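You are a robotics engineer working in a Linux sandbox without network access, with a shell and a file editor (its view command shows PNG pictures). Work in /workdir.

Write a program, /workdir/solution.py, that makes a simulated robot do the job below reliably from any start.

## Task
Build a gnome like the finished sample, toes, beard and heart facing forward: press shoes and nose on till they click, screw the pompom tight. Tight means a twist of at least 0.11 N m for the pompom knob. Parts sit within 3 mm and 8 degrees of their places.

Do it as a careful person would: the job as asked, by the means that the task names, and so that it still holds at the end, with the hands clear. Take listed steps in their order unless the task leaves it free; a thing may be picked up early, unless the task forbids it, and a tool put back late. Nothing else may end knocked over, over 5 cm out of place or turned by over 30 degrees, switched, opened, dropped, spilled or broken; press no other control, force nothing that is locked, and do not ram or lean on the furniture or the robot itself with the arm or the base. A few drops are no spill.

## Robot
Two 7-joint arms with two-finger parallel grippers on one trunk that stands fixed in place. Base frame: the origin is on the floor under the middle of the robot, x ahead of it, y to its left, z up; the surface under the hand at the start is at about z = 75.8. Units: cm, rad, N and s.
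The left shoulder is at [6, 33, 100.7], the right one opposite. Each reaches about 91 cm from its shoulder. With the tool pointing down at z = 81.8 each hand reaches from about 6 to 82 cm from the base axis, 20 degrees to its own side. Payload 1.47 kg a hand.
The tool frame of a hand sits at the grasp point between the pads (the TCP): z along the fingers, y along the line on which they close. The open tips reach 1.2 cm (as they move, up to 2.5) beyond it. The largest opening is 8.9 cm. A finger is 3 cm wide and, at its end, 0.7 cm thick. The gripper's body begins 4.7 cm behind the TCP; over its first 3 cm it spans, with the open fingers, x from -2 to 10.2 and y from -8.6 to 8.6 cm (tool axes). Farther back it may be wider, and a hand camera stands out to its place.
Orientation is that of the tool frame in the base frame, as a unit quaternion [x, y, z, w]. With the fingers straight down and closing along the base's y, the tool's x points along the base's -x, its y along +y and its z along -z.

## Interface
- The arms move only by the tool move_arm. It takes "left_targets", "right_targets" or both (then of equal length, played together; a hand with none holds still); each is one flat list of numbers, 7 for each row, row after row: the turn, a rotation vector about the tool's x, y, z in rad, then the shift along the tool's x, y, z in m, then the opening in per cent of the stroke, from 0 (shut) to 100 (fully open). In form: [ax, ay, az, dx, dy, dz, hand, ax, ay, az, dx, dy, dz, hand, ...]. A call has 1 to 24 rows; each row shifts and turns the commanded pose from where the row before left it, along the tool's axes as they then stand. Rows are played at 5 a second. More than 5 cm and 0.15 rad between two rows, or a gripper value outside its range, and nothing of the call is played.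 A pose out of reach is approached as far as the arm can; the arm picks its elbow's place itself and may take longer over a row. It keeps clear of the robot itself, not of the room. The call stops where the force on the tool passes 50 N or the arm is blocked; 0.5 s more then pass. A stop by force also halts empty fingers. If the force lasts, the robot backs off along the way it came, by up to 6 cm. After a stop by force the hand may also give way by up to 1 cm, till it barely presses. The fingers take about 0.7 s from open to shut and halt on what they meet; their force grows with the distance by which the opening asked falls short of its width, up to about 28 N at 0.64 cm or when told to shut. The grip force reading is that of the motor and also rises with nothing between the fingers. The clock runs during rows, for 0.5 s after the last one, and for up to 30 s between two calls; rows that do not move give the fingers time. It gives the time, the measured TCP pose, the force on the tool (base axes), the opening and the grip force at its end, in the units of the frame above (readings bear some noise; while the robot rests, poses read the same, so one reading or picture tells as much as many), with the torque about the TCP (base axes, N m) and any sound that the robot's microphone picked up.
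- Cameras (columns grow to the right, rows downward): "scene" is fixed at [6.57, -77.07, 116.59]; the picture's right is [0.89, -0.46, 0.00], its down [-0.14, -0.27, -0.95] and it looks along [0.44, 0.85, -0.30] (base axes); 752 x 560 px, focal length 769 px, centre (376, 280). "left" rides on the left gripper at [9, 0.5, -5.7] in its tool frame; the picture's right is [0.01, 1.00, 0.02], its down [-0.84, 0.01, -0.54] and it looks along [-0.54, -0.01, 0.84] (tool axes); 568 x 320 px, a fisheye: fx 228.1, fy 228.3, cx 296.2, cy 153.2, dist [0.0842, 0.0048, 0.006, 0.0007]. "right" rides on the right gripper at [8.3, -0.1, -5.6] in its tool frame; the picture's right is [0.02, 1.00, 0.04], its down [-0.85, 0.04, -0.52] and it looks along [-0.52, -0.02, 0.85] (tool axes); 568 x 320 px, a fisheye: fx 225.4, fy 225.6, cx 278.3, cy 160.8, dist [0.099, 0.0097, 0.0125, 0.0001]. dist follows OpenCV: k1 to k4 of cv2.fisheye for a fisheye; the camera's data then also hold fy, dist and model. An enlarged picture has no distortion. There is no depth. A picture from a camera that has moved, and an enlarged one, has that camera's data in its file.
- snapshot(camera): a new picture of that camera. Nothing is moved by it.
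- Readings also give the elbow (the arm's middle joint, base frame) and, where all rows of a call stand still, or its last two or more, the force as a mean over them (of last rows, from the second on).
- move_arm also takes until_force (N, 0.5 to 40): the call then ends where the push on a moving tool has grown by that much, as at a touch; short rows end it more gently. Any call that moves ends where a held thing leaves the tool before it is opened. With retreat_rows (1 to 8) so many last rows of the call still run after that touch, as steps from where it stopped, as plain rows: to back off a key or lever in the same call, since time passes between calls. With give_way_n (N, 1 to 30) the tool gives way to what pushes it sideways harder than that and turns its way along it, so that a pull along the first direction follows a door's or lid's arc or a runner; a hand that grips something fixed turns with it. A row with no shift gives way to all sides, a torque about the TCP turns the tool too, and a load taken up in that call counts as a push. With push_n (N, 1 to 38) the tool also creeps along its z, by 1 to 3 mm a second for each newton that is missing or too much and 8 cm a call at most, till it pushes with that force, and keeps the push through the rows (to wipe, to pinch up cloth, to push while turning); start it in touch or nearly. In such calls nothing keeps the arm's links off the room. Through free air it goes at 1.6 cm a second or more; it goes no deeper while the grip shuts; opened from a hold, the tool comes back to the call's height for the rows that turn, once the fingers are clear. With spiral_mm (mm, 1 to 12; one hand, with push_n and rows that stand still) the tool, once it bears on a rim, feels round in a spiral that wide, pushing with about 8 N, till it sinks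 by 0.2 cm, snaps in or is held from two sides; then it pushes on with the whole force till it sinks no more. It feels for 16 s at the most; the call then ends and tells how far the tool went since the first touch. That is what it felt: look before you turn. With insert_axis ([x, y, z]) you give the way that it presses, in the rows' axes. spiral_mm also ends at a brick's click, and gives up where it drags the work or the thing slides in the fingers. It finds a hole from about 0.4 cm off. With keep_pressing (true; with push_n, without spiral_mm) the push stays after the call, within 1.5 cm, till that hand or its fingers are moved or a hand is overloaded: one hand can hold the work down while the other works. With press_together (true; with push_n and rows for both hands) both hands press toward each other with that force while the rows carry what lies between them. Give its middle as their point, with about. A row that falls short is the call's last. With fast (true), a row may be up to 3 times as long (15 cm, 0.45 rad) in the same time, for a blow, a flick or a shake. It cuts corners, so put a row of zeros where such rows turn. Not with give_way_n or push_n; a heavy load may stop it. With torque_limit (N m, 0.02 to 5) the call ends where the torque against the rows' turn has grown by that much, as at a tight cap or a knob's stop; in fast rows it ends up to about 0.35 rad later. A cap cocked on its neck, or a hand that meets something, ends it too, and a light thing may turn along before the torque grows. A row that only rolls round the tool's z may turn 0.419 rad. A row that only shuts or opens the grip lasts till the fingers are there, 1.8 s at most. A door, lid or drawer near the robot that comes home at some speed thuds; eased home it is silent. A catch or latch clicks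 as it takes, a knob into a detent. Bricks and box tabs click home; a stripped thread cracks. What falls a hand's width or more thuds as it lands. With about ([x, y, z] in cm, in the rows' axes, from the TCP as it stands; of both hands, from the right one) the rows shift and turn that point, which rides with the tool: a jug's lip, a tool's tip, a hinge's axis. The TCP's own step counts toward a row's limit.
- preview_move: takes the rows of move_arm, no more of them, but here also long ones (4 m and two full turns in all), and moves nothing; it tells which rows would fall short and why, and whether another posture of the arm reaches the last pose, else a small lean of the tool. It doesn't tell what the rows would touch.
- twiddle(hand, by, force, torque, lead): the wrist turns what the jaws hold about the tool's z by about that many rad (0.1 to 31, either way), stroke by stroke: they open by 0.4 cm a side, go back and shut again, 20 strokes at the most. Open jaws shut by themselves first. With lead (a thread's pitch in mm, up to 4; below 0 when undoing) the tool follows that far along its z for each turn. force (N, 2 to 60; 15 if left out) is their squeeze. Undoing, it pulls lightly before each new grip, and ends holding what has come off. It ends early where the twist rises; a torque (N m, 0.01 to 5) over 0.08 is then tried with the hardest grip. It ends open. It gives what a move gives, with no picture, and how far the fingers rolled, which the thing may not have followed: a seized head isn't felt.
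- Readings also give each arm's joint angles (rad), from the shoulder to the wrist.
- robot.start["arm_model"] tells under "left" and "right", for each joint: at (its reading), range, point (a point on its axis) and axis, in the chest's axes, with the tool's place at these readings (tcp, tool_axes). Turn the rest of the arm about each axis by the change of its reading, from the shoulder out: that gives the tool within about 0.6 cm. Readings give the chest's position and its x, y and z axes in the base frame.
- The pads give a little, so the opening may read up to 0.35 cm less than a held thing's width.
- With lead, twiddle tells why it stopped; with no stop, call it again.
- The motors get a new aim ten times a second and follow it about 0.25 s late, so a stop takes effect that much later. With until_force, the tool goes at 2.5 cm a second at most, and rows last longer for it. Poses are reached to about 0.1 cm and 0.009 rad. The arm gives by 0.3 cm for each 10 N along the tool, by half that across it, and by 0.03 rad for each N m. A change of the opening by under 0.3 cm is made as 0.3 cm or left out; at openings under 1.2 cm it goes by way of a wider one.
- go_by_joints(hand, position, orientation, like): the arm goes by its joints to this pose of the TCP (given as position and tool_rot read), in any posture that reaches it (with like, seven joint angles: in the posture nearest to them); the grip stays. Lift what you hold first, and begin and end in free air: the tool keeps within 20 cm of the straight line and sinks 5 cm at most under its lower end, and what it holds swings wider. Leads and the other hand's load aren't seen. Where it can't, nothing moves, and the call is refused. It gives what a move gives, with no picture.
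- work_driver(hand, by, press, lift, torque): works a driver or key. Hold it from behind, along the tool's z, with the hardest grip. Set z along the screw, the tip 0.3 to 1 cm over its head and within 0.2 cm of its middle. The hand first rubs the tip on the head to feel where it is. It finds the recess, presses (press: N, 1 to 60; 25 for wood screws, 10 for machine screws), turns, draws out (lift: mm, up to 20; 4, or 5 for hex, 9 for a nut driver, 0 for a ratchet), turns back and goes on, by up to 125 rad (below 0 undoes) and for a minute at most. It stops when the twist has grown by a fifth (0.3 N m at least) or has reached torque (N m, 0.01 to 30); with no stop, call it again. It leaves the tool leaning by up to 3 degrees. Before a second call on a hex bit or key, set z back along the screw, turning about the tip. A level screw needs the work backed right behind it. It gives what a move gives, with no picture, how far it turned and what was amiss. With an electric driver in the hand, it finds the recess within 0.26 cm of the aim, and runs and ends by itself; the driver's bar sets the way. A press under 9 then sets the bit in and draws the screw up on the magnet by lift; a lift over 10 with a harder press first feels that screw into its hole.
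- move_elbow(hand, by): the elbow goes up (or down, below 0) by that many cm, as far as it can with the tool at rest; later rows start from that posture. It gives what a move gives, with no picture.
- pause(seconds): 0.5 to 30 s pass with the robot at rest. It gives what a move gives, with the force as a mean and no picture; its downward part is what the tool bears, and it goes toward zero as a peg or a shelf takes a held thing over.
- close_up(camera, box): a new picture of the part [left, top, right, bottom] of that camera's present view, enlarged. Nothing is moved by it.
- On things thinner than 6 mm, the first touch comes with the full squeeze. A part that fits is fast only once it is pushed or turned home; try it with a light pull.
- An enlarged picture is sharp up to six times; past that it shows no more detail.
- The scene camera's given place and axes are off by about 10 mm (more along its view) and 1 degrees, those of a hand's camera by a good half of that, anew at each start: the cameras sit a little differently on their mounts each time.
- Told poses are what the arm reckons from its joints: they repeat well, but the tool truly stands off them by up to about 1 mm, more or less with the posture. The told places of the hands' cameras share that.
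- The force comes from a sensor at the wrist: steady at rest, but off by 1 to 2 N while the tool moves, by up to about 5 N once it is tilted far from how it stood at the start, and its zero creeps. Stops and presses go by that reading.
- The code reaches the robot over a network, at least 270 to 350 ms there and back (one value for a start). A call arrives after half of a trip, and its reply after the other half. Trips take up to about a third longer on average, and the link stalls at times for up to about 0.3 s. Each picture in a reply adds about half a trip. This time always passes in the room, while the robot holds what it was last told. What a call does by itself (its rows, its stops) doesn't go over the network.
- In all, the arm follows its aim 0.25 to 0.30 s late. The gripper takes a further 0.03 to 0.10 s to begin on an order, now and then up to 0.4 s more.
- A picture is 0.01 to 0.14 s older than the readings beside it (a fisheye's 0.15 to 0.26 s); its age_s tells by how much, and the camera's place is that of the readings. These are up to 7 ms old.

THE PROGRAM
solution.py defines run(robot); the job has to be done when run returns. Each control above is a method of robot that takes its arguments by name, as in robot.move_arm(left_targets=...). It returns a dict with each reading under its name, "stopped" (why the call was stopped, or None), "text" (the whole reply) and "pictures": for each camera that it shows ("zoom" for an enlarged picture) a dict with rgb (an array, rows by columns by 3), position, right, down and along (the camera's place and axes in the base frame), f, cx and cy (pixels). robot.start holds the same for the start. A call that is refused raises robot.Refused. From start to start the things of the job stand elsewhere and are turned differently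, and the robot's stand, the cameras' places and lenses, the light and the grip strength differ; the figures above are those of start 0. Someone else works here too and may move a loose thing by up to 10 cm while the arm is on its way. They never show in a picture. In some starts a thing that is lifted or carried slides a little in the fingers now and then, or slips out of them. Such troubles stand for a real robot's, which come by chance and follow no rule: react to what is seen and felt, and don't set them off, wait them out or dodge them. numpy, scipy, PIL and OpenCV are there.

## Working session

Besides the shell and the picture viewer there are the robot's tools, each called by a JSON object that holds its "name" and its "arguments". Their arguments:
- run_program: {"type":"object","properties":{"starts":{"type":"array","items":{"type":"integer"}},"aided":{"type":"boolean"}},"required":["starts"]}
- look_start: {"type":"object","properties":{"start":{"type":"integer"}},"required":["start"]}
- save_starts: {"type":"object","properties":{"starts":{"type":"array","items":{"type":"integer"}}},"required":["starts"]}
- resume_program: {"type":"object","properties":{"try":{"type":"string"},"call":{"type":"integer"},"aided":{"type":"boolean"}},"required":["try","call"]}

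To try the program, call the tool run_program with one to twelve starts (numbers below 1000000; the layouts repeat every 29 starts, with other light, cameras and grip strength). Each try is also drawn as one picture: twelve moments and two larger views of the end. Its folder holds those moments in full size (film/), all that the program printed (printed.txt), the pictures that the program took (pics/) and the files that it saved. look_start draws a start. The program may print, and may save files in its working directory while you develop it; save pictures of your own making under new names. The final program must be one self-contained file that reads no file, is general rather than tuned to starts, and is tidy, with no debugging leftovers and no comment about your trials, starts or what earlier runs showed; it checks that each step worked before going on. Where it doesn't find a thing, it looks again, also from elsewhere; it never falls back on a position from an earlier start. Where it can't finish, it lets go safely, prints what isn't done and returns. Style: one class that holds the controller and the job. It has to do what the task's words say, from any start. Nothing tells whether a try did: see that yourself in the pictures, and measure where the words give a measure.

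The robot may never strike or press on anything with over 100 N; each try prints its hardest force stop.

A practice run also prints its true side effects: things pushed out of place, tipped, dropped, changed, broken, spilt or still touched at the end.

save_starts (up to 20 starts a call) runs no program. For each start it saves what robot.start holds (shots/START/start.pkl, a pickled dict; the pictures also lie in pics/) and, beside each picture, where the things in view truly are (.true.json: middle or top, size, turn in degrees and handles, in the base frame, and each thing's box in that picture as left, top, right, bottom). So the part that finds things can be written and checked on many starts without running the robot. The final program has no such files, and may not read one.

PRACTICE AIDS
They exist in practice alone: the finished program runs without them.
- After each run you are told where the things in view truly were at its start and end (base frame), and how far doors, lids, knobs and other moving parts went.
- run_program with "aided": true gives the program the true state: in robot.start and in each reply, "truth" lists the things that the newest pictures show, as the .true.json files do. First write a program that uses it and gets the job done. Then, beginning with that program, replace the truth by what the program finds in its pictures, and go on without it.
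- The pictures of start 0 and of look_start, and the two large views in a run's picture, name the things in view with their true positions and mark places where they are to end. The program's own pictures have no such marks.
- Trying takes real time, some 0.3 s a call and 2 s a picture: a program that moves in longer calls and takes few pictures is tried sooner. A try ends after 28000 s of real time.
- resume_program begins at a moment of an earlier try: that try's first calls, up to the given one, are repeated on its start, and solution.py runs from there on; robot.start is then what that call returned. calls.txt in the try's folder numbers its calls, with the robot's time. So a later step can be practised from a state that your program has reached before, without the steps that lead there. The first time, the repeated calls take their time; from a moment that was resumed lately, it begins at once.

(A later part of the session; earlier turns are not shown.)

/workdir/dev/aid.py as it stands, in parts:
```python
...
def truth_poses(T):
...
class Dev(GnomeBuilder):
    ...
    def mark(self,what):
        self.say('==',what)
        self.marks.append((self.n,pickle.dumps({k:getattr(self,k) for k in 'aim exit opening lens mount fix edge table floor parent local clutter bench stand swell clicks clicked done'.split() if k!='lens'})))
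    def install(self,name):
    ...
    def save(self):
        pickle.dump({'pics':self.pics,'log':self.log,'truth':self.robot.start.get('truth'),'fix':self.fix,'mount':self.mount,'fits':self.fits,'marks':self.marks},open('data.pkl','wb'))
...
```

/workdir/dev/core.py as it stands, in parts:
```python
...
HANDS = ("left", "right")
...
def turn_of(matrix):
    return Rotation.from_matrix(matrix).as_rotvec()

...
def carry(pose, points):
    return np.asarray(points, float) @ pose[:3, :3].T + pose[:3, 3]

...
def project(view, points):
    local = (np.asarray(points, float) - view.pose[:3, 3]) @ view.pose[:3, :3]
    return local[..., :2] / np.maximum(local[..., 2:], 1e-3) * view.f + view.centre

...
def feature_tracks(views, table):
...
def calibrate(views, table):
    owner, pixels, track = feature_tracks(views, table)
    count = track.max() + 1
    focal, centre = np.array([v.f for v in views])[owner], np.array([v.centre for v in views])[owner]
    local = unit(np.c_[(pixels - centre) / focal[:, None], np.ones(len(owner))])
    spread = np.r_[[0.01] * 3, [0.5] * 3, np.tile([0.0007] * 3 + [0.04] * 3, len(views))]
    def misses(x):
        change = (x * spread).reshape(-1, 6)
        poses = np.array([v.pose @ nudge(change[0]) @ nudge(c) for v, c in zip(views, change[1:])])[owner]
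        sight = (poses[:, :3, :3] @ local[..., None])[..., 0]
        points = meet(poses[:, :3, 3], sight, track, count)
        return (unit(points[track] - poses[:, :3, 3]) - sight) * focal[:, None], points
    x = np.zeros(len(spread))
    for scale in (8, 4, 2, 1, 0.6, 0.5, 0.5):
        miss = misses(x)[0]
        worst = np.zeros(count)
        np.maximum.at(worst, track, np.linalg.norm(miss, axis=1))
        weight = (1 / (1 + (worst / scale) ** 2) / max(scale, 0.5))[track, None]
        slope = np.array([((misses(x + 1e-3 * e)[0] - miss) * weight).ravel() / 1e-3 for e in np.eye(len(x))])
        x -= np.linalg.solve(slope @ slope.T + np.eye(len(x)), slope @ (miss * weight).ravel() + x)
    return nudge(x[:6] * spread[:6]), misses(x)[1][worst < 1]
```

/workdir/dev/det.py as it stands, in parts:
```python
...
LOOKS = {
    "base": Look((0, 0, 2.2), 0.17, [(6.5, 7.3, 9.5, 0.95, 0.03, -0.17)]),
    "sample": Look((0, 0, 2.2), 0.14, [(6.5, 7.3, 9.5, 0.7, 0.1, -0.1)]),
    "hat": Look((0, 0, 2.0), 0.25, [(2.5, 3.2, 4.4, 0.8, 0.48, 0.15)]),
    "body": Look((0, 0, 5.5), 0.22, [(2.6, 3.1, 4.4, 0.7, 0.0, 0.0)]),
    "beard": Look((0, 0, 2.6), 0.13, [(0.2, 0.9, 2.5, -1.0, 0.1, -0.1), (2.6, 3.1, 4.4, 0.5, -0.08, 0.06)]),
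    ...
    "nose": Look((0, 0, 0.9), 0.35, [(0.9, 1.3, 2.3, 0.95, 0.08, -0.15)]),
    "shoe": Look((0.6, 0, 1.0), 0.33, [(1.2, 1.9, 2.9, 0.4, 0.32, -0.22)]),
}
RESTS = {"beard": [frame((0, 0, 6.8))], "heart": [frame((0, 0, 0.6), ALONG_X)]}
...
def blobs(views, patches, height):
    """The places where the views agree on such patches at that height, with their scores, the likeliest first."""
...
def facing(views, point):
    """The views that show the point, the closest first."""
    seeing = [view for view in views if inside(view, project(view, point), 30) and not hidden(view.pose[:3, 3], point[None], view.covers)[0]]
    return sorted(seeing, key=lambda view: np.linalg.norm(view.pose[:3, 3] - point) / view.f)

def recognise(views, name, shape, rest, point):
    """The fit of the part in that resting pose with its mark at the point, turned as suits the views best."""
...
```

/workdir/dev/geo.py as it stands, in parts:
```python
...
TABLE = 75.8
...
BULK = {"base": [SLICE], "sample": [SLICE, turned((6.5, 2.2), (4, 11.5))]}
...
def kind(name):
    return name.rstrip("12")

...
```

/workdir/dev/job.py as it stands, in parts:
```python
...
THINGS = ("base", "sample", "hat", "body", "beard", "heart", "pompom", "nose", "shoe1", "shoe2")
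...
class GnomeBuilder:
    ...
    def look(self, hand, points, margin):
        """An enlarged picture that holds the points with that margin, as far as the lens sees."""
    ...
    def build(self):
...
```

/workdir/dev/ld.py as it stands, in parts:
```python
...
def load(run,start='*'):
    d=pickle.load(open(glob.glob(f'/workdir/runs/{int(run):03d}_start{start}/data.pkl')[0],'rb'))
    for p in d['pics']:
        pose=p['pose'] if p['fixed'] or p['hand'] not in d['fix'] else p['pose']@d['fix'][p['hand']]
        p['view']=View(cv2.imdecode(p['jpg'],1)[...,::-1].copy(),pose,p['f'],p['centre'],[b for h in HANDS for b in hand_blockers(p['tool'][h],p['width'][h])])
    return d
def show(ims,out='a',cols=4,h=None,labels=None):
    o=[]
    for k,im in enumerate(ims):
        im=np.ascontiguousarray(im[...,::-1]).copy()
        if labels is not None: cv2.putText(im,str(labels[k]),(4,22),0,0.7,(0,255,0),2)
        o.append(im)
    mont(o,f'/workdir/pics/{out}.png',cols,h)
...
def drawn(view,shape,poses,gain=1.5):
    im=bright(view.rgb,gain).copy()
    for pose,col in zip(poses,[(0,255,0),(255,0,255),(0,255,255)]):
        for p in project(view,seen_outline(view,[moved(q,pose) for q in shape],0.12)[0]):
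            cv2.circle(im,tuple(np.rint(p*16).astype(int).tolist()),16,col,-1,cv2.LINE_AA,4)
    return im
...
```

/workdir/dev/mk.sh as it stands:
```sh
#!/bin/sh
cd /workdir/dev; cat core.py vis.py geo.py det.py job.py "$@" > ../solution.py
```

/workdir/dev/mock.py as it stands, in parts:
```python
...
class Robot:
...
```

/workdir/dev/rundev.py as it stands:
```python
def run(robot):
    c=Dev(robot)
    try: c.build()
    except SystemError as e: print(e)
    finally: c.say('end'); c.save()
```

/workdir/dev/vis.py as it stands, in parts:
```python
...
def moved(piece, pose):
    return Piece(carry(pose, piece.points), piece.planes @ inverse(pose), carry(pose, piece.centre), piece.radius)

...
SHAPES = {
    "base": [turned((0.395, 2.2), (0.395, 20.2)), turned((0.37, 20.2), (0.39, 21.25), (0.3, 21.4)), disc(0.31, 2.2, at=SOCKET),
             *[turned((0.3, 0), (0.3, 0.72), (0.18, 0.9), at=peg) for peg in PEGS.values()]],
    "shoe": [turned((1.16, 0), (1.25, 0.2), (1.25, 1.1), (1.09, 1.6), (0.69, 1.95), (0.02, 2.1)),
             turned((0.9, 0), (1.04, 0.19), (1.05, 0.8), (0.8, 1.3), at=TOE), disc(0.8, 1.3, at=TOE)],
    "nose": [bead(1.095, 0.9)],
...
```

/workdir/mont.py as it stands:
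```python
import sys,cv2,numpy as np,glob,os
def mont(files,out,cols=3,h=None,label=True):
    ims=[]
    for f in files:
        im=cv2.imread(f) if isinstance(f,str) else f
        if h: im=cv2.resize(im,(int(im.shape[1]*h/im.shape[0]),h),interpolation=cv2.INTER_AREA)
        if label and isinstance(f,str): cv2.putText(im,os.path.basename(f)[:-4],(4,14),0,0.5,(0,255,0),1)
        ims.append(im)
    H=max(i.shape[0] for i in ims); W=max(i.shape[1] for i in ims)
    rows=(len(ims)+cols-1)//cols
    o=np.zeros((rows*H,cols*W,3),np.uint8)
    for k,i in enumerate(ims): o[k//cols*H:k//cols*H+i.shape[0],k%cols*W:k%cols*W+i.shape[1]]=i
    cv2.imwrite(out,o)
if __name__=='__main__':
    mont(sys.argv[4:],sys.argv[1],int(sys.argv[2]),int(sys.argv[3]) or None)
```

```bash
cd /workdir/dev; sed -n 401,800p job.py
```

```text
            raise Trouble("cannot find: " + ", ".join(self.missing()))
        if self.bench is None:
            self.bench = ConvexHull([self.pose(name)[:2, 3] for name in self.others("sample")]).equations
            self.home = {name: self.pose(name) for name in ("base", "beard")}

    # ---- planning

    def run_cost(self, hand, lows, highs, opening, tree):
        """How awkward the straight run between each pair of tool poses is, and the posture to begin it in."""
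        arm, cost = self.arm[hand], np.full(len(lows), np.inf)
        upper, reached = posture_for(arm, highs)
        lower, also = solve_joints(arm, lows, upper, 12)
        easy = np.minimum(comfort(arm, upper), comfort(arm, lower))
        keep = np.flatnonzero(reached & also & (easy > 0.05) & (np.abs(upper - lower).max(1) < 1.0))
        if len(keep):
            body, fingers = hand_balls(round(opening, 1))
            gaps = []
            for share in (0, 0.2, 0.6, 1):
                tools, balls = self.posed(hand, lower[keep] + share * (upper - lower)[keep])
                tools[:, :3] = (lows + share * (highs - lows))[keep, :3]
                gaps.append([room(place_balls(tools, fingers), tree, self.table - 0.6), room(place_balls(tools, body), tree, self.table),
                             room(balls[:, 7:19], tree, self.table), self.body_gap(hand, balls)])
            finger, body, link, own = np.min(gaps, 0)
            passing = np.min([self.body_gap(hand, self.posed(hand, joints)[1]) for joints in np.linspace(self.joints(hand), upper[keep], 7)[3:]], 0)
            cost[keep] = (penalty(finger + 0.1, 1.2) + 3 * penalty(body - 0.3, 2.5) + 2 * penalty(link + 0.3, 3) + penalty(own, 4)
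                          + 2 * penalty(easy[keep] - 0.05, 0.4) + 0.02 * np.abs(upper[keep, 6]) + 0.15 * np.maximum(10 - passing, 0))
        return cost, upper

    def extend(self, reaches, poses, way, tree, spare=SPARE):
        """Goes on from each reach, in the same grasp, to the best of the part's poses; `way` leads from there to free air."""
        found = []
        for hand, width in sorted({(reach.hand, reach.grasp.width) for reach in reaches}):
            group = [reach for reach in reaches if (reach.hand, reach.grasp.width) == (hand, width)]
            lows = np.concatenate([poses @ reach.grasp.tool for reach in group])
            costs, postures = self.run_cost(hand, lows, way(lows), width + spare, tree)
            for reach, cost, joints in zip(group, costs.reshape(len(group), -1), postures.reshape(len(group), -1, 7)):
                k = cost.argmin()
                if cost[k] < np.inf:
                    found.append(Reach(reach.cost + cost[k], hand, reach.grasp, poses[k], way, joints[k], reach))
        return found

    def to_rest(self, name, reaches, pose):
        """Extends the reaches to the part lying in that pose."""
        rise = {"body": 6.5, "hat": 7.5, "beard": 7.0}.get(name, 5.5)
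        return self.extend(reaches, alike(name, pose), lambda tools: shifted(tools, rise * UP) @ frame((0, 0, -2)), self.obstacles(name))

    def to_seat(self, name, reaches):
        """Extends the reaches to the part's seat on the base."""
        way = raised(max(ENTRIES[kind(name)] + 2.2, 3.4 if name == "pompom" else 6.0))
        tree = self.obstacles(name)
        gives = self.extend(reaches, alike(name, self.seat(name)), way, tree, 0.2)
        return [give for give in gives if name != "heart" or self.extend([give], give.pose[None], OFF_HEART, tree, 0.8)]

    def takes(self, name, grasps, hands=HANDS):
        """The ways to take up the part; one that is already on its seat is taken there."""
        return holds(grasps, hands) if self.parent[name] else self.to_rest(name, holds(grasps, hands), self.pose(name))

    def spots(self, spacing):
        """Places on the table among those where the parts lay."""
        grid = GRID[::round(spacing / CELL), ::round(spacing / CELL)].reshape(-1, 2)
        grid = grid[(grid @ self.bench[:, :2].T + self.bench[:, 2]).max(1) < 0]
        return np.c_[grid, np.full(len(grid), self.table)]

    def rests(self, name):
        """Poses in which the part can be set down, each with a cost."""
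        if name in self.home:
            return [(abs(yaw) / 60, self.home[name] @ frame(rotation=yawed(yaw))) for yaw in (range(-90, 91, 15) if name == "beard" else [0])]
        tree, spots, rests = self.obstacles(name), self.spots(2), []
        rest = RESTS.get(name, [np.eye(4)])[0]
        rest = shifted(rest, -carry(rest, SKINS[kind(name)]).mean(0) * [1, 1, 0])
        space = np.minimum(tree.query(spots + UP)[0], 9) - 0.01 * np.linalg.norm(spots - self.pose(name)[:3, 3], axis=1)
        for _ in range(6):
            spot = spots[space.argmax()]
            space[np.linalg.norm(spots - spot, axis=1) < 9] = -9
            for yaw in range(0, 360, 360 if SYMMETRY[kind(name)] > 2 else 45):
                pose = frame(spot, yawed(yaw)) @ rest
                rests.append((3 * penalty(tree.query(carry(pose, SKINS[kind(name)]))[0].min() - 1, 3), pose))
        return [(cost, pose) for cost, pose in rests if cost < np.inf]

    def plan_rest(self, name, takes):
        """Where to set the part down, if possible so that it can go to its seat from there."""
        if name == "nose":
            holder = cheapest(self.takes("beard", NOSE_GRASPS))
            gives = holds(GRASPS[name], [OTHER[holder.hand]] if holder else HANDS)
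        elif "nose" in set(self.family(name)) - self.clicked:
            gives = holds(SQUEEZING_GRASPS)
        else:
            gives = self.to_seat(name, holds(GRASPS[kind(name)])) if name in SEATS else []
        plans = []
        for cost, pose in self.rests(name):
            put = cheapest(self.to_rest(name, takes, pose))
            if put:
                onward = cheapest(self.to_rest(name, gives, pose))
                cost += onward.cost - 0.02 * self.arm[onward.hand].side * pose[1, 3] if onward else 20
                plans.append(put._replace(cost=cost + put.cost))
        if not plans:
            raise Trouble("no hand can move the %s" % kind(name))
        return cheapest(plans)

    def seat_cost(self, name):
        """How awkward the part's seat is to get at; the hat covers the rod, so the pompom's seat counts with it."""
        give = cheapest(self.to_seat(name, holds(GRASPS[kind(name)])))
        return (give.cost if give else np.inf) + (self.seat_cost("pompom") if name == "hat" else 0)

    def plan_base(self, name):
        """A place close by for the base from which the part's seat is within reach."""
        home, tree, places = self.pose("base"), self.obstacles("base"), []
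        for distance, heading, yaw in product((2.5, 4.2, 7), range(90, 271, 45), (0,) if SYMMETRY[kind(name)] > 2 else (0, 20, -20)):
            pose = shifted(home, yawed(heading) @ (distance, 0, 0)) @ frame(rotation=yawed(yaw))
            self.attach("base", None, pose)
            cost = penalty(tree.query(self.surface(["base"]))[0].min() - 0.5, 2) + (distance / 4) ** 3 / 2 + abs(yaw) / 40
            places.append((cost + self.seat_cost(name) if cost < np.inf else cost, pose))
        self.attach("base", None, home)
        cost, pose = min(places, key=lambda place: place[0])
        put = cheapest(self.to_rest("base", self.takes("base", ROD_GRASPS), pose))
        if cost == np.inf or not put:
            raise Trouble("no hand reaches the seat of the %s" % kind(name))
        return put

    def plan_meeting(self):
        """How one hand holds up the beard and the other brings the nose to it; None for both if they cannot."""
        tree, best = self.obstacles("beard", "nose"), (np.inf, None, None)
        for holder, presser in OTHER.items():
            pairs = []
            for take, fetch, spin in product(self.takes("beard", NOSE_GRASPS, [holder]), self.takes("nose", GRASPS["nose"], [presser]), (0, 180)):
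                nose = SEATS["nose"] @ frame(rotation=yawed(spin))
                first = place_balls(take.grasp.tool[None], np.vstack(hand_balls(take.grasp.width)))
                second = place_balls((nose @ fetch.grasp.tool)[None], np.vstack(hand_balls(fetch.grasp.width)))
                pairs.append((take.cost + fetch.cost + 2 * penalty(ball_gap(first, second)[0] - 0.4, 2) + spin / 900, take, fetch, nose))
            if not pairs:
                continue
            cost, take, fetch, nose = min(pairs, key=lambda pair: pair[0])
            places = np.array([frame(spot + height * UP, yawed(yaw - 90 * self.arm[holder].side) @ turn([0, -rad(pitch), 0]))
                               for spot, height, yaw, pitch in product(self.spots(6), (9, 15, 22, 29), range(-50, 51, 25), (20, 45))])
            places = places[tree.query(places[:, :3, 3])[0] > 8]
            holding, first = self.run_cost(holder, places @ take.grasp.tool, shifted(places @ take.grasp.tool, 2 * UP), take.grasp.width, tree)
            pressing, second = self.run_cost(presser, places @ nose @ fetch.grasp.tool, places @ frame((6, 0, 0)) @ nose @ fetch.grasp.tool, fetch.grasp.width, tree)
            costs = cost + holding + pressing + 0.04 * (places[:, 2, 3] - self.table) - 0.5 * places[:, 2, 0]
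            balls = self.posed(holder, first)[1]
            costs += penalty(ball_gap(balls[:, 7:], self.posed(presser, second)[1][:, 7:]) - 3, 6)
            if fetch.joints is not None:
                swept = np.vstack(self.posed(presser, np.linspace(self.joints(presser), fetch.joints, 7)[3:])[1])
                costs += 2 * penalty(ball_gap(balls, swept) - 5, 6)
            k = costs.argmin()
            if costs[k] < best[0]:
                best = (costs[k], Reach(0, holder, take.grasp, places[k], raised(0), first[k], take),
                        Reach(0, presser, fetch.grasp, places[k] @ nose, raised(6, places[k, :3, 0]), second[k], fetch))
        return best[1:]

    # ---- handling

    def grasp(self, name, take):
        """Looks at the part from close by and takes hold of it."""
        hand, grasp = take.hand, take.grasp
        spare = 0.8 if self.parent[name] else SPARE
        self.attach(name, self.parent[name], min(alike(name, self.pose(name)), key=lambda pose: np.abs(pose - take.pose).sum()))
        self.grip(hand, grasp.width + spare)
        self.travel(hand, self.leaving(name, take.way)(take.pose @ grasp.tool), take.joints)
        self.measure(name, self.look_twice(hand, name))
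        goal = self.pose(name) @ grasp.tool
        self.exit[hand] = self.leaving(name, take.way)(goal)
        self.withdraw(hand)
        self.glide(hand, shifted(goal, 0.6 * unit((self.aim[hand] - goal)[:3, 3])))
        self.settle(hand, goal)
        if abs(self.grip(hand, 0) - grasp.width) > min(0.5, grasp.width / 2):
            self.grip(hand, grasp.width + spare)
            raise Trouble("missed the %s" % kind(name))
        self.attach(name, hand)
        self.exit[hand] = take.way(self.aim[hand]) if spare < SPARE else shifted(self.aim[hand], 7 * UP)
        self.check_hold(name, fresh=True)

    def leaving(self, name, way):
        """The empty hand's way from the part to free air: the upright heart is in the way of fingers that rise."""
        return OFF_HEART if name == "heart" and self.parent[name] == "base" else way

    def release(self, name, parent, way):
        hand = self.parent[name]
        self.ease(hand)
        self.attach(name, parent)
        self.grip(hand, self.width(hand) + 0.8)
        self.exit[hand] = self.leaving(name, way)(self.aim[hand])
        self.withdraw(hand)

    def bring(self, name, give):
        """Takes up the part, unless it is held, and carries it to where it is lowered from."""
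        if self.parent[name] is None:
            self.grasp(name, give.before)
            self.withdraw(give.hand)
        self.travel(give.hand, give.way(self.holding(name, give.pose)), give.joints)

    def set_down(self, name, put):
        """Brings the part to a resting place."""
        self.bring(name, put)
        self.check_hold(name)
        goal = self.holding(name, put.pose)
        self.exit[put.hand] = shifted(goal, 5.5 * UP)
        self.withdraw(put.hand)
        self.glide(put.hand, shifted(goal, 2.2 * UP))
        self.settle(put.hand, shifted(goal, 1.8 * UP))
        self.feed(put.hand, shifted(goal, -0.6 * UP), 2.5, 0.25)
        early = self.tool(put.hand)[2, 3] > goal[2, 3] + 0.7
        if early and name == "beard":
            raise Trouble("the beard does not go on its stand")
        self.release(name, None, put.way)
        if early:
            raise Trouble("the %s does not lie as it should" % kind(name))

    def insert(self, name, give):
        """Starts the held part on its peg or rod, or in its hole, feeling round if it does not go."""
        hand, entry = give.hand, ENTRIES[kind(name)]
        self.measure(host(name), self.look_twice(hand, host(name)))
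        self.check_hold(name)
        if name == "pompom":
            self.spin(hand, self.turn_left(hand) - 5.2)
        self.exit[hand] = give.way(self.holding(name, self.seated(name)))
        self.withdraw(hand)
        self.glide(hand, self.holding(name, self.seated(name) @ frame((entry + 0.8) * UP)))
        self.sight(name)
        seat = self.seated(name)
        for aside in FEELING:
            if np.linalg.norm(turn_of((self.local[name] @ give.grasp.tool)[:3, :3])[:2]) > 0.25:
                raise Trouble("the %s has tipped in the fingers" % kind(name))
            self.settle(hand, self.holding(name, seat @ frame(aside + (entry + 0.3) * UP)))
            self.feed(hand, shifted(self.aim[hand], -0.95 * seat[:3, 2]), 2.5)
            if self.height(name) < entry - 0.3:
                return
            self.move(hand, shifted(self.aim[hand], 0.8 * seat[:3, 2]))
            self.check_hold(name)
        raise Trouble("the %s does not go on" % kind(name))

    def lower(self, name, give):
        """Slides the part down to its seat and lets it go."""
        hand = give.hand
        if self.height(name) > 1:
            self.glide(hand, shifted(self.aim[hand], (0.7 - self.height(name)) * UP))
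        self.square(name)
        self.feed(hand, shifted(self.aim[hand], -(self.height(name) + 0.8) * UP), 8 if name == "heart" else 3)
        self.release(name, "base", give.way)

    def square(self, name):
        """Turns the held part about its seat's axis till it faces forward."""
        if SYMMETRY[kind(name)] < 3:
            self.check_hold(name)
            pose, hand = self.pose(name), self.parent[name]
            self.move(hand, pose @ frame(rotation=yawed(yaw_of(inverse(pose) @ self.seated(name)))) @ inverse(pose) @ self.aim[hand])

    def press(self, name, give):
        """Presses the part onto its peg till it clicks: in the grip, and then harder with the shut fingertips."""
        hand, axis, clicks = give.hand, self.seat(name)[:3, 2], self.clicks
        borne = BORNE * self.state[OTHER[hand] + "_grasp_force"] if name == "nose" else 38
        self.square(name)
        self.feed(hand, shifted(self.aim[hand], -(self.height(name) + 1.1) * axis), min(borne - 3, 18))
        self.release(name, host(name), give.way)
        if self.clicks == clicks and name not in self.clicked:
            self.grip(hand, 0)
            touching = frame(carry(self.seat(name), (0, 0, 1.0)), self.aim[hand][:3, :3]) @ frame((0, 0, -1.15 - fingertip(0)))
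            self.settle(hand, shifted(touching, 0.5 * axis))
            self.feed(hand, shifted(self.aim[hand], -(1 + borne / 9) * axis), borne)
            self.withdraw(hand)
        if self.clicks > clicks:
            self.clicked.add(name)

    def squeeze(self):
        """Presses the nose home between the jaws, with the beard back on its stand; gives the hand that did it."""
        self.clear_hands()
        take, clicks = cheapest(self.takes("beard", SQUEEZING_GRASPS)), self.clicks
        if not take:
            raise Trouble("no hand gets round the beard and the nose")
        self.grasp("beard", take)
        if self.clicks > clicks:
            self.clicked.add("nose")
        self.release("beard", None, take.way)
        return take.hand

    def steady(self, hand):
        """Presses the base onto the table with the shut fingers, if the hand can get there; tells whether it does."""
        sweep = carry(self.tool(OTHER[hand]), lathe((12, -11), (12, -2)))
        tree = cKDTree(np.vstack([self.obstacles().data, sweep]))
        hold = cheapest(self.extend(holds(STEADYING_GRASPS, [hand]), alike("body", self.pose("base")), lambda tools: tools @ frame((0, 0, -6)), tree, 0))
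        if hold:
            self.grip(hand, 0)
            self.travel(hand, hold.way(hold.pose @ hold.grasp.tool), hold.joints)
            self.glide(hand, hold.pose @ hold.grasp.tool)
        return bool(hold) and self.bear_down(hand)

    def bear_down(self, hand):
        return self.feed(hand, shifted(self.aim[hand], -2.6 * UP), 17, 0.3) > 10

    def turn_left(self, hand):
        """How far the wrist can still turn clockwise."""
        return 2.8 + self.arm[hand].side * self.joints(hand)[6]

    def spin(self, hand, angle, **options):
        count = 1 + int(abs(angle) / 0.4)
        return self.play(hand, [[0, 0, angle / count, 0, 0, 0]] * count, self.aim[hand] @ frame(rotation=turn([0, 0, angle])), **options)

    def regrip(self, hand):
        """Lets go of the pompom, turns the wrist back and takes it again, centred on the rod."""
        self.attach("pompom", "base")
        self.grip(hand, self.width(hand) + 1.4)
        self.spin(hand, self.turn_left(hand) - 5.5)
        self.settle(hand, frame(np.r_[self.seat("pompom")[:2, 3], self.tool(hand)[2, 3]], self.aim[hand][:3, :3]))
        if self.grip(hand, 0) < 2.5:
            self.grip(hand, 4)
            raise Trouble("the pompom is not on the rod")

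    def screw(self, give, steadied):
        """Screws the pompom down stroke by stroke, and tightens it till the wrist feels enough twist at rest."""
        hand, zero, push = give.hand, self.twist(give.hand), 3 if steadied else 8
        self.attach("pompom", "base")
        try:
            for _ in range(14):
                if self.turn_left(hand) < 2:
                    self.regrip(hand)
                if self.spin(hand, self.turn_left(hand) - 0.9, rest=0, push_n=push, torque_limit=0.08):
                    if steadied:
                        self.bear_down(OTHER[hand])
                    twists = [0]
                    while len(twists) < 13 and twists[-1] < TIGHT:
                        self.spin(hand, 0.07, rest=2, push_n=push)
                        twists.append(self.twist(hand) - zero)
                    if twists[-1] >= TIGHT or sorted(twists)[-3] > TIGHT_ENOUGH:
                        return
            raise Trouble("the pompom does not get tight")
        finally:
            self.grip(hand, self.width(hand) + 1.4)
            self.exit[hand] = give.way(self.aim[hand])
            self.withdraw(hand)

    def inspect(self, name, hand):
        """Checks by pictures that the part sits right."""
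        self.attach(name, host(name), self.seated(name))
        views = self.look_twice(hand, host(name))
        self.measure(host(name), views)
        self.measure(name, views)
        off = inverse(self.seated(name)) @ self.pose(name)
        if np.linalg.norm(off[:3, 3]) > 0.3 or abs(yaw_of(off)) > 4:
            raise Trouble("the %s does not sit right" % kind(name))

    def install(self, name):
        """Fits one part; a part that no hand can bring to its seat from where it lies is only moved."""
        hold, give = self.plan_meeting() if name == "nose" else (None, cheapest(self.to_seat(name, self.takes(name, GRASPS[kind(name)]))))
        if not give or name == "hat" and self.seat_cost(name) == np.inf:
            if self.parent[name]:
                raise Trouble("no hand gets at the %s" % kind(name))
            if name != "nose" and self.seat_cost(name) == np.inf:
                return self.set_down("base", self.plan_base(name))
            return self.set_down(name, self.plan_rest(name, self.takes(name, GRASPS[kind(name)] + SHIFTING_GRASPS.get(kind(name), []))))
        if hold:
            self.bring("beard", hold)
            self.check_hold("beard")
        loose = self.parent[name] is None
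        (self.bring if loose else self.grasp)(name, give)
        steadied = name == "pompom" and self.steady(OTHER[give.hand])
        if loose:
            self.insert(name, give)
        if name == "pompom":
            self.screw(give, steadied)
        else:
            (self.press if name in CLICKING else self.lower)(name, give)
        hand = self.squeeze() if name == "nose" and name not in self.clicked else give.hand
        if name in CLICKING - self.clicked:
            raise Trouble("the %s did not click" % kind(name))
        self.inspect(name, hand)
        self.done.add(name)

    def clear_hands(self):
        """Sets down what the hands hold and parks them."""
        for hand in sorted(HANDS, key=lambda hand: "beard" in self.load(hand)):
            self.withdraw(hand)
            for name in self.load(hand)[:1]:
                self.set_down(name, self.plan_rest(name, holds([Grasp(inverse(self.local[name]), round(self.width(hand), 1), 0)], [hand])))
            self.park(hand)

    def build(self):
        unsure = True
        for name in SEATS:
            for _ in range(6):
                try:
                    if unsure:
                        self.clear_hands()
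                        self.survey()
                    unsure = True
                    self.install(name)
                    self.clear_hands()
                    unsure = False
                except Trouble as trouble:
                    print("%s: %s" % (name, trouble))
                if name in self.done:
                    break
            else:
                break
        print("not done: " + ", ".join(name for name in SEATS if name not in self.done) if len(self.done) < len(SEATS) else "the gnome is built")
```

```bash
cd /workdir/dev; sed -i 's/clutter bench stand swell/clutter bench home swell/' aid.py; ls ../runs | tail -12; cat > t_s.py <<'E'
exec(open('ld.py').read())
for s in [292,294,295,296,297,298,299,300,301,302]:
    print('==',s)
    import subprocess
    print(subprocess.run(f"grep -E 'found|tour' ../runs/012_start{s}/log.txt | sed -e 's/up .*//; s/  */ /g' | cut -d' ' -f3- | tr '\\n' ';'",shell=True,capture_output=True,text=True).stdout)
E
OMP_NUM_THREADS=1 python t_s.py | cut -c1-900; ls ../runs/012_start292; cat ../lib_truth.py
```

```text
011_start1
011_start3
012_start292
012_start294
012_start295
012_start296
012_start297
012_start298
012_start299
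012_start300
012_start301
012_start302
== 292
tour left edge 60 table 75.68;tour right edge 53 table 75.56;found base [ 42.57 -12.66 75.55] -175 ;found sample [51.74 27.11 75.64] -176 ;found hat [ 33.81 -27.88 75.46] 0 ;found body [38.94 5.19 75.82] -0 ;found beard [51.47 10.9 82.59] 174 ;found heart [51.33 -2.65 76.54] -26 ;found pompom [31.89 -4.87 75.7 ] 0 ;found nose [ 30.67 -12.62 75.47] 0 ;found shoe1 [ 27.67 -35.23 75.48] 100 ;found shoe2 [0. 0. 0.] 0 ;tour left edge 60 table 75.56;tour right edge 53 table 75.56;found shoe2 [0. 0. 0.] 0 ;tour left edge 60 table 75.56;tour right edge 53 table 75.56;found shoe2 [0. 0. 0.] 0 ;tour left edge 60 table 75.56;tour right edge 53 table 75.56;found shoe2 [41.01 10.48 75.8 ] 154 ;
== 294
tour left edge 59 table 76.63;tour right edge 59 table 76.58;found base [ 38.96 -27.65 76.61] 171 ;found sample [51.7 34.12 76.59] -175 ;found hat [ 51.58 -21.93 76.61] -0 ;found body [43.14 -3.92 76.53] 0 ;found beard [50.09 14.5 83.42] -174 ;found heart [39.65 14.64 77.21] 82 ;found pompom [ 35.09 -13.03 76.57] 0 ;found nose [ 42.83 -10.45 76.58] 0 ;found shoe1 [ 51.05 -12.03 76.5 ] -155 ;found shoe2 [34.27 -4.52 76.5 ] -66 ;
== 295
tour left edge 64 table 76.16;tour right edge 65 table 76.29;found base [53.4 -4.13 76.18] -174 ;found sample [50.61 38.68 76.21] 178 ;found hat [ 52.31 -27.52 76.32] -0 ;found body [ 42.96 -11.41 76.21] -0 ;found beard [54.75 24.36 82.96] -164 ;found heart [38.21 11.28 76.79] 57 ;found pompom [40.73 1.51 76.16] 0 ;found nose [ 46.61 -39.76 76.34] 0 ;found shoe1 [59.24 11.75 76.13] -165 ;found shoe2 [ 42.82 -28.69 76.25] -104 ;
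== 296
tour left edge 55 table 76.58;tour right edge 57 table 76.57;found base [ 44.94 -19.78 76.57] -168 ;found sample [51.57 22.55 76.57] -171 ;found hat [ 32.32 -32.71 76.58] 0 ;found body [ 47.78 -40.57 76.59] 0 ;found beard [49.34 8.4 83.37] 162 ;found heart [53.08 -9.26 77.18] -21 ;found pompom [ 33.39 -26.87 76.58] -0 ;found nose [34.75 3.53 76.53] -0 ;found shoe1 [38.99 8.61 76.49] -27 ;found shoe2 [0. 0. 0.] 0 ;tour left edge 55 table 76.57;tour right edge 57 table 76.57;found shoe2 [ 32.81 -45.4 76.55] -120 ;
== 297
tour left edge 61 table 76.67;tour right edge 65 table 76.65;found base [51.46 3.86 76.66] 176 ;found sample [46.82 45.51 76.66] -156 ;found hat [ 56.84 -22.96 76.67] 0 ;found body [ 43.04 -15.8 76.62] 0 ;found beard [48.56 25.65 83.46] 162 ;found heart [35.65 13.63 77.24] -102 ;found pompom [39.26 0.08 76.6 ] 0 ;found nose [ 56.8 -11.15 76.67] -0 ;found shoe1 [ 51.57 -11.85 76.65] -154 ;found shoe2 [34.45 30.93 76.54] -65 ;
== 298
tour left edge 80 table 75.12;tour right edge 74 table 75.13;found base [64.55 -4.95 75.07] 153 ;found sample [76.06 33.09 75.13] 166 ;found hat [ 50.47 -30.77 75.13] -0 ;found body [ 59.02 -25.74 75.11] -0 ;found beard [73.2 15.1 81.99] 161 ;found heart [60.98 8.66 75.83] -114 ;found pompom [ 57.59 -16.56 75.14] -0 ;found nose [ 56.28 -40.03 75.17] 0 ;found shoe1 [ 53.96 -22.96 75.07] -145 ;found shoe2 [52.23 -9.88 75.08] -76 ;
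== 299
tour left edge 64 table 75.54;tour right edge 67 table 75.54;found base [57.98 -2.97 75.6 ] -161 ;found sample [49.1 30.01 75.58] -150 ;found hat [ 58.19 -26.3 75.51] 0 ;found body [ 69.93 -42.28 75.54] -0 ;found beard [54.18 17.69 82.35] -149 ;found heart [41.88 5.8 76.11] -130 ;found pompom [ 57.49 -16.25 75.54] -0 ;found nose [43.4 -6.74 75.66] -0 ;found shoe1 [ 52.3 -25.06 75.44] -177 ;found shoe2 [47.01 5.91 75.54] -83 ;
== 300
tour left edge 77 table 76.70;tour right edge 80 table 76.66;found base [67.62 6.42 76.67] -78 ;found sample [59.62 44.27 76.73] -157 ;found hat [ 68.65 -14.2 76.65] -0 ;found body [ 63.48 -25.64 76.69] -0 ;found beard [67.3 24.09 83.48] 168 ;found heart [47.88 -5.1 77.28] -48 ;found pompom [ 71.92 -19.35 76.63] -0 ;found nose [54.39 26.07 76.69] -0 ;found shoe1 [ 76.74 -11.34 76.6 ] -60 ;found shoe2 [ 57.4 -12.82 76.68] -124 ;
== 301
tour left edge 80 table 76.98;tour right edge 78 table 76.94;found base [ 68.05 -11.5 76.92] 90 ;found sample [79.74 26.49 76.98] 176 ;found hat [ 58.27 -46.98 76.91] -0 ;found body [ 48.73 -33.56 76.98] -0 ;found beard [77.85 8.34 83.79] 163 ;found heart [58.45 4.1 77.67] 100 ;found pompom [64.38 4.88 76.98] 0 ;found nose [ 58.94 -21.66 76.93] 0 ;found shoe1 [ 56.12 -12.68 76.9 ] 116 ;found shoe2 [56.3 -2.33 76.92] -55 ;
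== 302
tour left edge 64 table 75.51;tour right edge 67 table 75.58;found base [55.86 -4.35 75.58] 8 ;found sample [47.26 32.79 75.54] -164 ;found hat [ 64.72 -38.96 75.64] -0 ;found body [ 54.29 -33.44 75.59] -0 ;found beard [52.56 18.57 82.34] -154 ;found heart [44.09 20.65 76.25] 99 ;found pompom [ 52.74 -15.67 75.58] 0 ;found nose [37.73 10.96 75.63] -0 ;found shoe1 [ 59.35 -18.31 75.57] 175 ;found shoe2 [40.72 1.31 75.63] -77 ;
calls.txt
data.pkl
film
film.png
log.txt
pics
printed.txt
solution.py
import json,pickle,numpy as np
def things(s):
    out={}
    res=[]
    for c in ['scene','left','right']:
        for t in json.load(open(f'shots/{s}/pics/000_{c}.true.json'))['things']:
            k=(t['name'],tuple(t['centre']))
            if k not in out: out[k]=t; res.append(t)
    return res
def start(s): return pickle.load(open(f'shots/{s}/start.pkl','rb'))
```

```bash
cd /workdir/dev; cat > t_s.py <<'E'
exec(open('ld.py').read())
import os,re; os.chdir('/workdir')
from lib_truth import things
for s in [292,294,295,296,297,298,299,300,301,302]:
    d=load(12,s); T={}
    for p in d['pics']:
        for t in p['truth'] or []:
            if 'size' in t: T[(t['name'],round(t['centre'][0]/3),round(t['centre'][1]/3))]=t
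    P=truth_poses(T.values()); o=''
    F={}
    for l in open(f'runs/012_start{s}/log.txt'):
        m=re.search(r'found (\w+) \[(.*?)\] (\S+)',l)
        if m: F[m[1]]=(np.array(m[2].split(),float),float(m[3]))
    for n,(p,y) in F.items():
        q=min([v for k,v in P.items() if kind(k)==kind(n)],key=lambda v:np.linalg.norm(v[:3,3]-p))
        o+=' %s %.1f/%.1f'%(n[:3],np.linalg.norm((p-q[:3,3])[:2]),p[2]-q[2,3])
    print(s,o,'tab',P['base'][2,3])
    for h in HANDS:
        V=[p['view']._replace(pose=p['pose']) for p in d['pics'] if p['hand']==h and not p['fixed']][1:]
        own,pix,tr=feature_tracks(V,TABLE); fix,pts=calibrate(V,TABLE)
        print('   ',h,np.bincount(own),tr.max()+1,len(pts),np.degrees(turn_of(fix[:3,:3])),fix[:3,3],'%.2f'%(np.median(pts[:,2])-.3-P['base'][2,3]),'bright %.0f'%np.mean([v.rgb.mean() for v in V]))
E
OMP_NUM_THREADS=1 python t_s.py
```

```text
292  bas 0.3/-0.0 sam 0.3/0.0 hat 0.2/-0.1 bod 0.1/0.2 bea 0.0/0.2 hea 0.0/0.3 pom 0.1/0.1 nos 0.2/-0.1 sho 0.2/-0.1 sho 0.0/0.2 tab 75.6
    left [ 91 125 248 295 182 184 136 147] 548 451 [ 0.25 -0.33 -0.04] [ 0.11 -0.01 -0.74] 0.06 bright 77
    right [167 101  38 238 177 186 215 214] 506 422 [-0.43 -0.14 -0.09] [-0.2   0.19 -0.26] -0.04 bright 80
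294  bas 0.1/0.0 sam 0.3/-0.0 hat 0.0/0.0 bod 0.1/-0.1 bea 0.1/0.0 hea 0.1/0.0 pom 0.0/-0.0 nos 0.1/-0.0 sho 0.1/-0.1 sho 0.1/-0.1 tab 76.6
    left [180 129 146 266 217 212 175 189] 588 500 [-0.52 -0.01  0.44] [-0.27  0.19 -0.19] 0.02 bright 99
    right [258 180 124 275 193 216 198 141] 616 523 [ 0.12 -0.23  0.24] [-0.29  0.65 -0.16] -0.02 bright 99
295  bas 0.2/-0.0 sam 0.4/0.0 hat 0.0/0.0 bod 0.0/0.0 bea 0.0/-0.0 hea 0.1/-0.0 pom 0.0/-0.1 nos 0.1/0.1 sho 0.1/-0.2 sho 0.0/-0.0 tab 76.2
    left [189 118  98 205 202 203 211 179] 558 471 [ 0.43  0.17 -0.17] [-0.12 -0.64  0.11] -0.04 bright 102
    right [143 105 124 166 128 149  90  91] 394 328 [ 0.23 -0.09  0.72] [-0.09  0.32 -0.03] 0.11 bright 81
296  bas 0.2/-0.0 sam 0.5/-0.0 hat 0.0/-0.0 bod 0.0/-0.0 bea 0.1/-0.0 hea 0.0/-0.0 pom 0.0/-0.0 nos 0.1/-0.1 sho 0.1/-0.1 sho 0.0/-0.0 tab 76.6
    left [123  89 108 223 149 184 150  62] 443 359 [-0.23 -0.12 -0.16] [ 0.47 -0.24  0.17] -0.02 bright 78
    right [138  87 117 186 167 181 134 125] 427 347 [0.24 0.25 0.67] [ 0.51 -0.53  0.63] -0.02 bright 88
297  bas 0.2/0.1 sam 0.3/0.1 hat 0.1/0.1 bod 0.1/0.0 bea 0.1/0.1 hea 0.1/0.0 pom 0.1/0.0 nos 0.1/0.1 sho 0.1/0.1 sho 0.1/-0.1 tab 76.6
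    left [191 161 127 231 195 174 220 186] 567 446 [0.41 0.13 0.19] [0.1  0.1  1.42] 0.07 bright 109
    right [126 134 154 259 156 196 130 142] 538 443 [ 0.4   0.35 -0.2 ] [-0.16 -0.13  0.53] 0.04 bright 96
298  bas 0.2/-0.0 sam 0.2/0.0 hat 0.1/0.0 bod 0.0/0.0 bea 0.1/0.1 hea 0.0/0.1 pom 0.1/0.0 nos 0.1/0.1 sho 0.0/-0.0 sho 0.1/-0.0 tab 75.1
    left [101 151 191 316 214 162  90  49] 513 424 [-0.04  0.16  0.48] [ 0.2  -0.25 -0.16] 0.00 bright 101
    right [162  94  79 184 155 162 172 180] 449 382 [-0.61  0.07  0.33] [-0.26  0.13 -0.05] 0.04 bright 88
299  bas 0.3/0.2 sam 0.4/0.2 hat 0.1/0.0 bod 0.1/0.1 bea 0.1/0.1 hea 0.2/0.1 pom 0.1/0.0 nos 0.1/0.3 sho 0.1/-0.1 sho 0.1/0.0 tab 75.4
    left [167 137 161 263 194 182 171 161] 556 442 [-0.06  0.41 -0.15] [ 0.18 -0.17 -0.44] 0.15 bright 82
    right [139 119 187 299 207 173 159 159] 559 472 [-0.16 -0.21 -0.18] [0.21 0.33 0.28] 0.14 bright 79
300  bas 0.1/0.1 sam 0.4/0.1 hat 0.0/0.1 bod 0.1/0.1 bea 0.0/0.1 hea 0.0/0.1 pom 0.1/0.0 nos 0.0/0.1 sho 0.0/0.0 sho 0.1/0.1 tab 76.6
    left [210 110  57 187 166 129 209 128] 458 363 [-0.3   0.34 -0.17] [ 0.2  -0.15 -0.76] 0.11 bright 103
    right [124 158 197 291 209 159 145  28] 523 445 [-0.24  0.26 -0.2 ] [-0.75  0.24  0.36] 0.06 bright 84
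301  bas 0.2/0.0 sam 0.5/0.1 hat 0.0/0.0 bod 0.0/0.1 bea 0.1/0.1 hea 0.2/0.2 pom 0.1/0.1 nos 0.1/0.0 sho 0.0/0.0 sho 0.1/0.0 tab 76.9
    left [114  83 121 224 158 133  95  88] 421 356 [0.03 0.13 0.22] [ 0.13 -0.55  1.88] 0.07 bright 93
    right [168 117  78 233 178 168 185 104] 494 380 [0.33 0.23 0.02] [-0.32 -0.12  0.91] 0.04 bright 103
302  bas 0.2/0.1 sam 0.3/0.0 hat 0.1/0.1 bod 0.0/0.1 bea 0.1/0.0 hea 0.2/0.2 pom 0.1/0.1 nos 0.2/0.1 sho 0.1/0.1 sho 0.0/0.1 tab 75.5
    left [171 130 155 272 185 188 196 197] 557 443 [0.23 0.23 0.38] [0.06 0.03 0.19] 0.02 bright 78
    right [156 156 200 301 193 145 171 151] 605 513 [-0.43 -0.09 -0.43] [-0.14 -0.24 -0.24] 0.09 bright 89
```

```bash
cd /workdir/dev; sed -i 's/spread = np.r_\[\[0.01\] \* 3, \[0.5\] \* 3,/spread = np.r_[[0.01] * 3, 0.4, 0.4, 1.0,/' core.py; cat > t_s.py <<'E'
exec(open('ld.py').read())
import os,re; os.chdir('/workdir')
ims=[]
for s in [292,294,295,296,297,298,299,300,301,302]:
    d=load(12,s); T={}
    for p in d['pics']:
        for t in p['truth'] or []:
            if 'size' in t: T[(t['name'],round(t['centre'][0]/3),round(t['centre'][1]/3))]=t
    P=truth_poses(T.values()); tab=P['base'][2,3]
    V=[d['pics'][i]['view'] for i in [*range(1,9),*range(10,18)]]
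    o=''; known=[]
    for n in THINGS:
        W=[v._replace(covers=v.covers+known) for v in V]; look=LOOKS[kind(n)]; rest=RESTS.get(n,[np.eye(4)])[0]
        B=blobs(W,look.patches,tab+carry(rest,look.mark)[2]); mk=carry(P[n],look.mark)
        k=[i for i,(sc,p) in enumerate(B) if np.linalg.norm(p-mk)<2]
        wrong=[(sc,p) for sc,p in B if min(np.linalg.norm(p-carry(P[m],look.mark)) for m in P if kind(m)==kind(n))>2]
        if k:
            f=recognise(W,n,SHAPES[kind(n)],rest,B[k[0]][1]); o+=' %s#%d %.2f %.2f'%(n[:3],k[0],B[k[0]][0],f.support)
            m=B[k[0]][0]*f.support**3
            if m<look.merit*1.3:
                o+='!!'
                if kind(n)=='shoe':
                  for v in facing(W,mk)[:5]:
                    c=project(v,mk).astype(int); ims.append(cv2.resize(cv2.getRectSubPix(drawn(v,SHAPES['shoe'],[],1.3),(60,60),tuple(c.astype(float))),None,fx=3,fy=3))
        else: o+=' %s NONE'%n
        o+='(%.2f)'%(wrong[0][0] if wrong else 0)
        known+=[moved(p,P[n]) for p in SHAPES[kind(n)]+BULK.get(n,[])]
    print(s,o.replace('0.','.'))
show(ims,cols=5)
E
OMP_NUM_THREADS=1 python t_s.py
```

```text
292  bas#0 .76 .93(.44) sam#0 .47 .94(.35) hat#0 .55 .96(.39) bod#0 .57 .75!!(.34) bea#0 .54 .86(.20) hea#0 .64 .89(.49) pom#0 .68 .97(.32) nos#0 .54 1.00(.32) sho#1 .48 .76!!(.37) sho#0 .57 .75!!(.37)
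294  bas#0 .73 .96(.43) sam#0 .44 .93(.44) hat#0 .60 .98(.31) bod#0 .62 .84(.23) bea#0 .51 .93(.20) hea#0 .46 .91!!(.35) pom#0 .59 .99(.33) nos#0 .60 .98(.32) sho#0 .68 .97(.38) sho#0 .57 .96(.38)
295  bas#0 .77 .96(.56) sam#0 .60 .92(.26) hat#0 .61 .97(.38) bod#0 .54 .81(.29) bea#0 .44 .92(.18) hea#0 .57 .91(.37) pom#0 .59 1.00(.35) nos#0 .65 1.00(.34) sho#0 .63 .96(.37) sho#0 .58 .81!!(.37)
296  bas#0 .73 .96(.41) sam#0 .45 .96(.37) hat#0 .48 .96(.39) bod#0 .61 .92(.33) bea#0 .52 .90(.19) hea#0 .68 .93(.44) pom#0 .67 1.00(.41) nos#0 .67 1.00(.32) sho#0 .54 .87!!(.30) sho#0 .43 .00!!(.30)
297  bas#0 .71 .96(.35) sam#2 .31 .93(.36) hat#0 .58 1.00(.42) bod#0 .55 .88(.30) bea#0 .46 .91(.25) hea#0 .57 .93(.52) pom#0 .56 1.00(.36) nos#0 .62 1.00(.33) sho#0 .60 .96(.31) sho#0 .53 .92!!(.31)
298  bas#0 .74 .87(.49) sam#0 .53 .92(.33) hat#0 .56 .95(.37) bod#0 .64 .92(.27) bea#0 .51 .90(.22) hea#0 .67 .92(.38) pom#0 .69 .97(.34) nos#0 .59 .99(.31) sho#0 .62 .92(.36) sho#0 .56 .96(.36)
299  bas#0 .62 .94(.46) sam#0 .50 .92(.27) hat#0 .63 .99(.39) bod#0 .41 .82!!(.34) bea#0 .54 .90(.27) hea#0 .66 .92(.45) pom#0 .72 1.00(.38) nos#0 .63 1.00(.39) sho#0 .62 .72!!(.35) sho#0 .60 .84!!(.35)
300  bas#0 .67 .94(.30) sam#0 .32 .94(.26) hat#0 .59 .98(.38) bod#0 .60 .91(.28) bea#0 .47 .92(.26) hea#0 .45 .92!!(.45) pom#0 .63 1.00(.34) nos#0 .60 1.00(.32) sho#1 .60 .88!!(.35) sho#0 .66 .89(.35)
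301  bas#0 .59 .97(.42) sam#0 .44 .95(.34) hat#0 .47 .98(.40) bod#0 .38 .91(.28) bea#0 .45 .91(.20) hea#0 .66 .91(.36) pom#0 .72 1.00(.37) nos#0 .61 1.00(.36) sho#0 .61 .95(.40) sho#0 .53 .95(.40)
302  bas#0 .74 .95(.42) sam#0 .45 .92(.27) hat#0 .57 .98(.39) bod#0 .58 .86(.29) bea#0 .52 .91(.19) hea#0 .61 .91(.47) pom#0 .71 1.00(.39) nos#0 .64 1.00(.34) sho#1 .58 .87!!(.35) sho#0 .60 .91(.35)
```

View /workdir/pics/a.png

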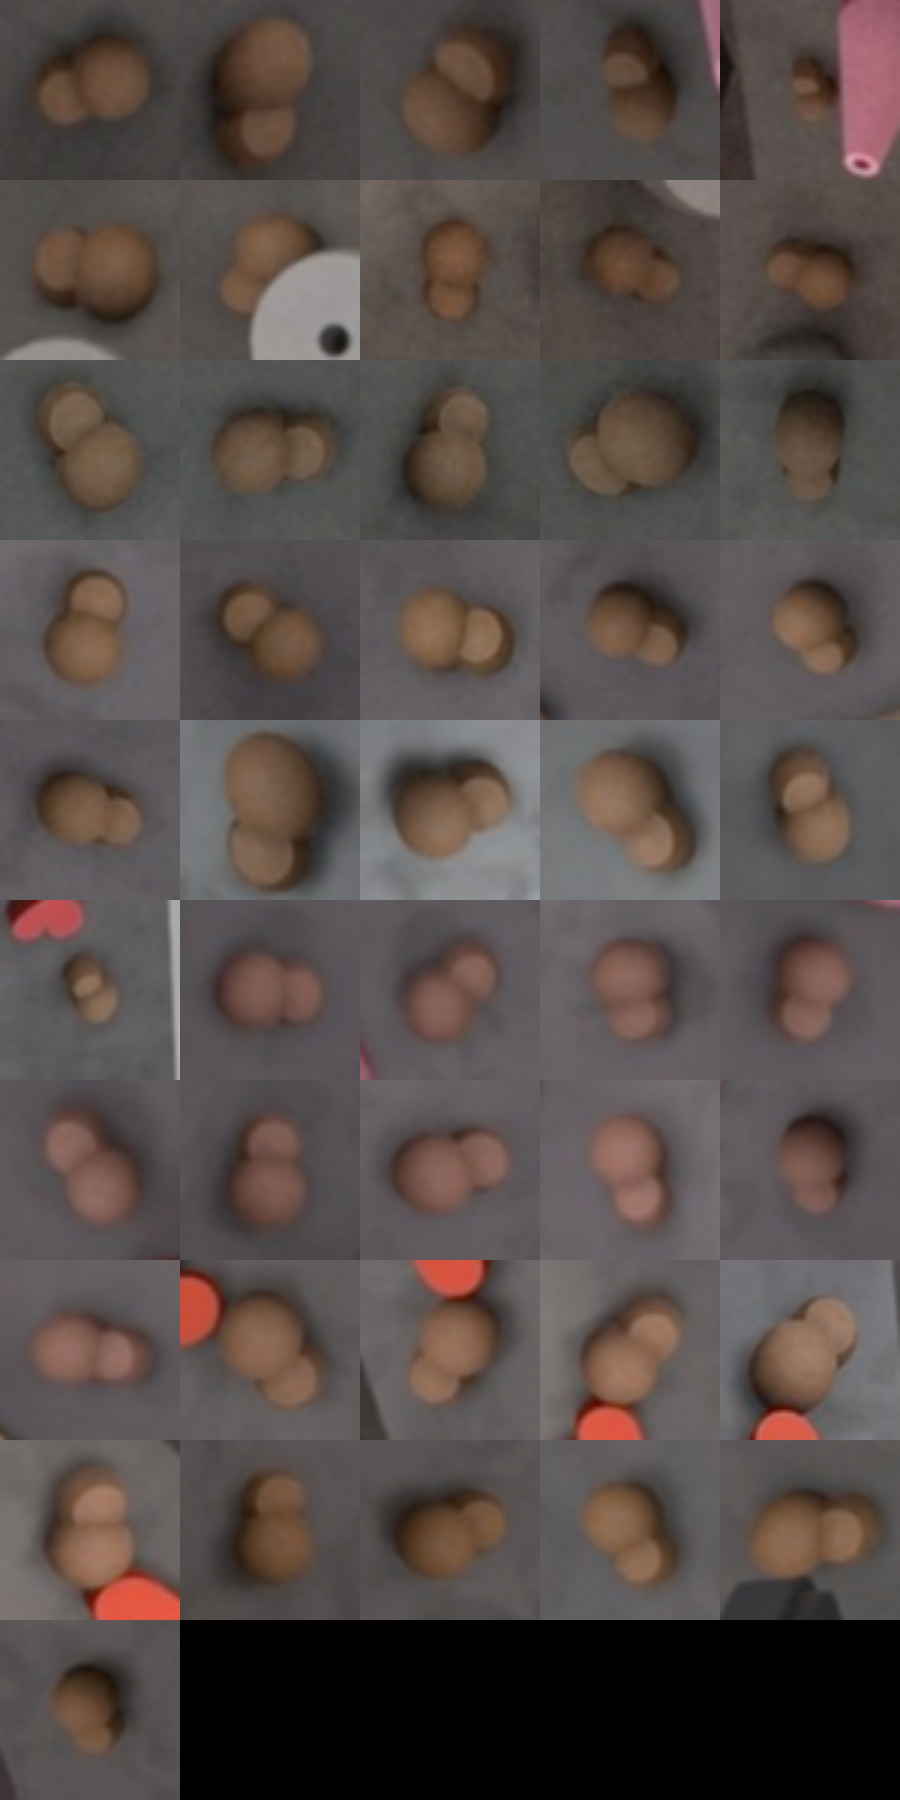

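```bash
cd /workdir/dev; sed -i 's/Look((0.6, 0, 1.0), 0.33/Look((0.6, 0, 1.0), 0.2/' det.py; cat > t_dev.py <<'E'
import sys; sys.argv=['x']; __name__='m'
exec(open('mock.py').read())
class MD(Mock,Dev):
    def call(s,c,**a):
        s.robot.st['text']='x'; return super().call(c,**a)
c=MD(Robot(2)); c.s=2; c.build(); c.save(); os.remove('data.pkl'); os.remove('log.txt')
E
OMP_NUM_THREADS=1 python t_dev.py; ./mk.sh aid.py rundev.py
```

```text
the gnome is built
```

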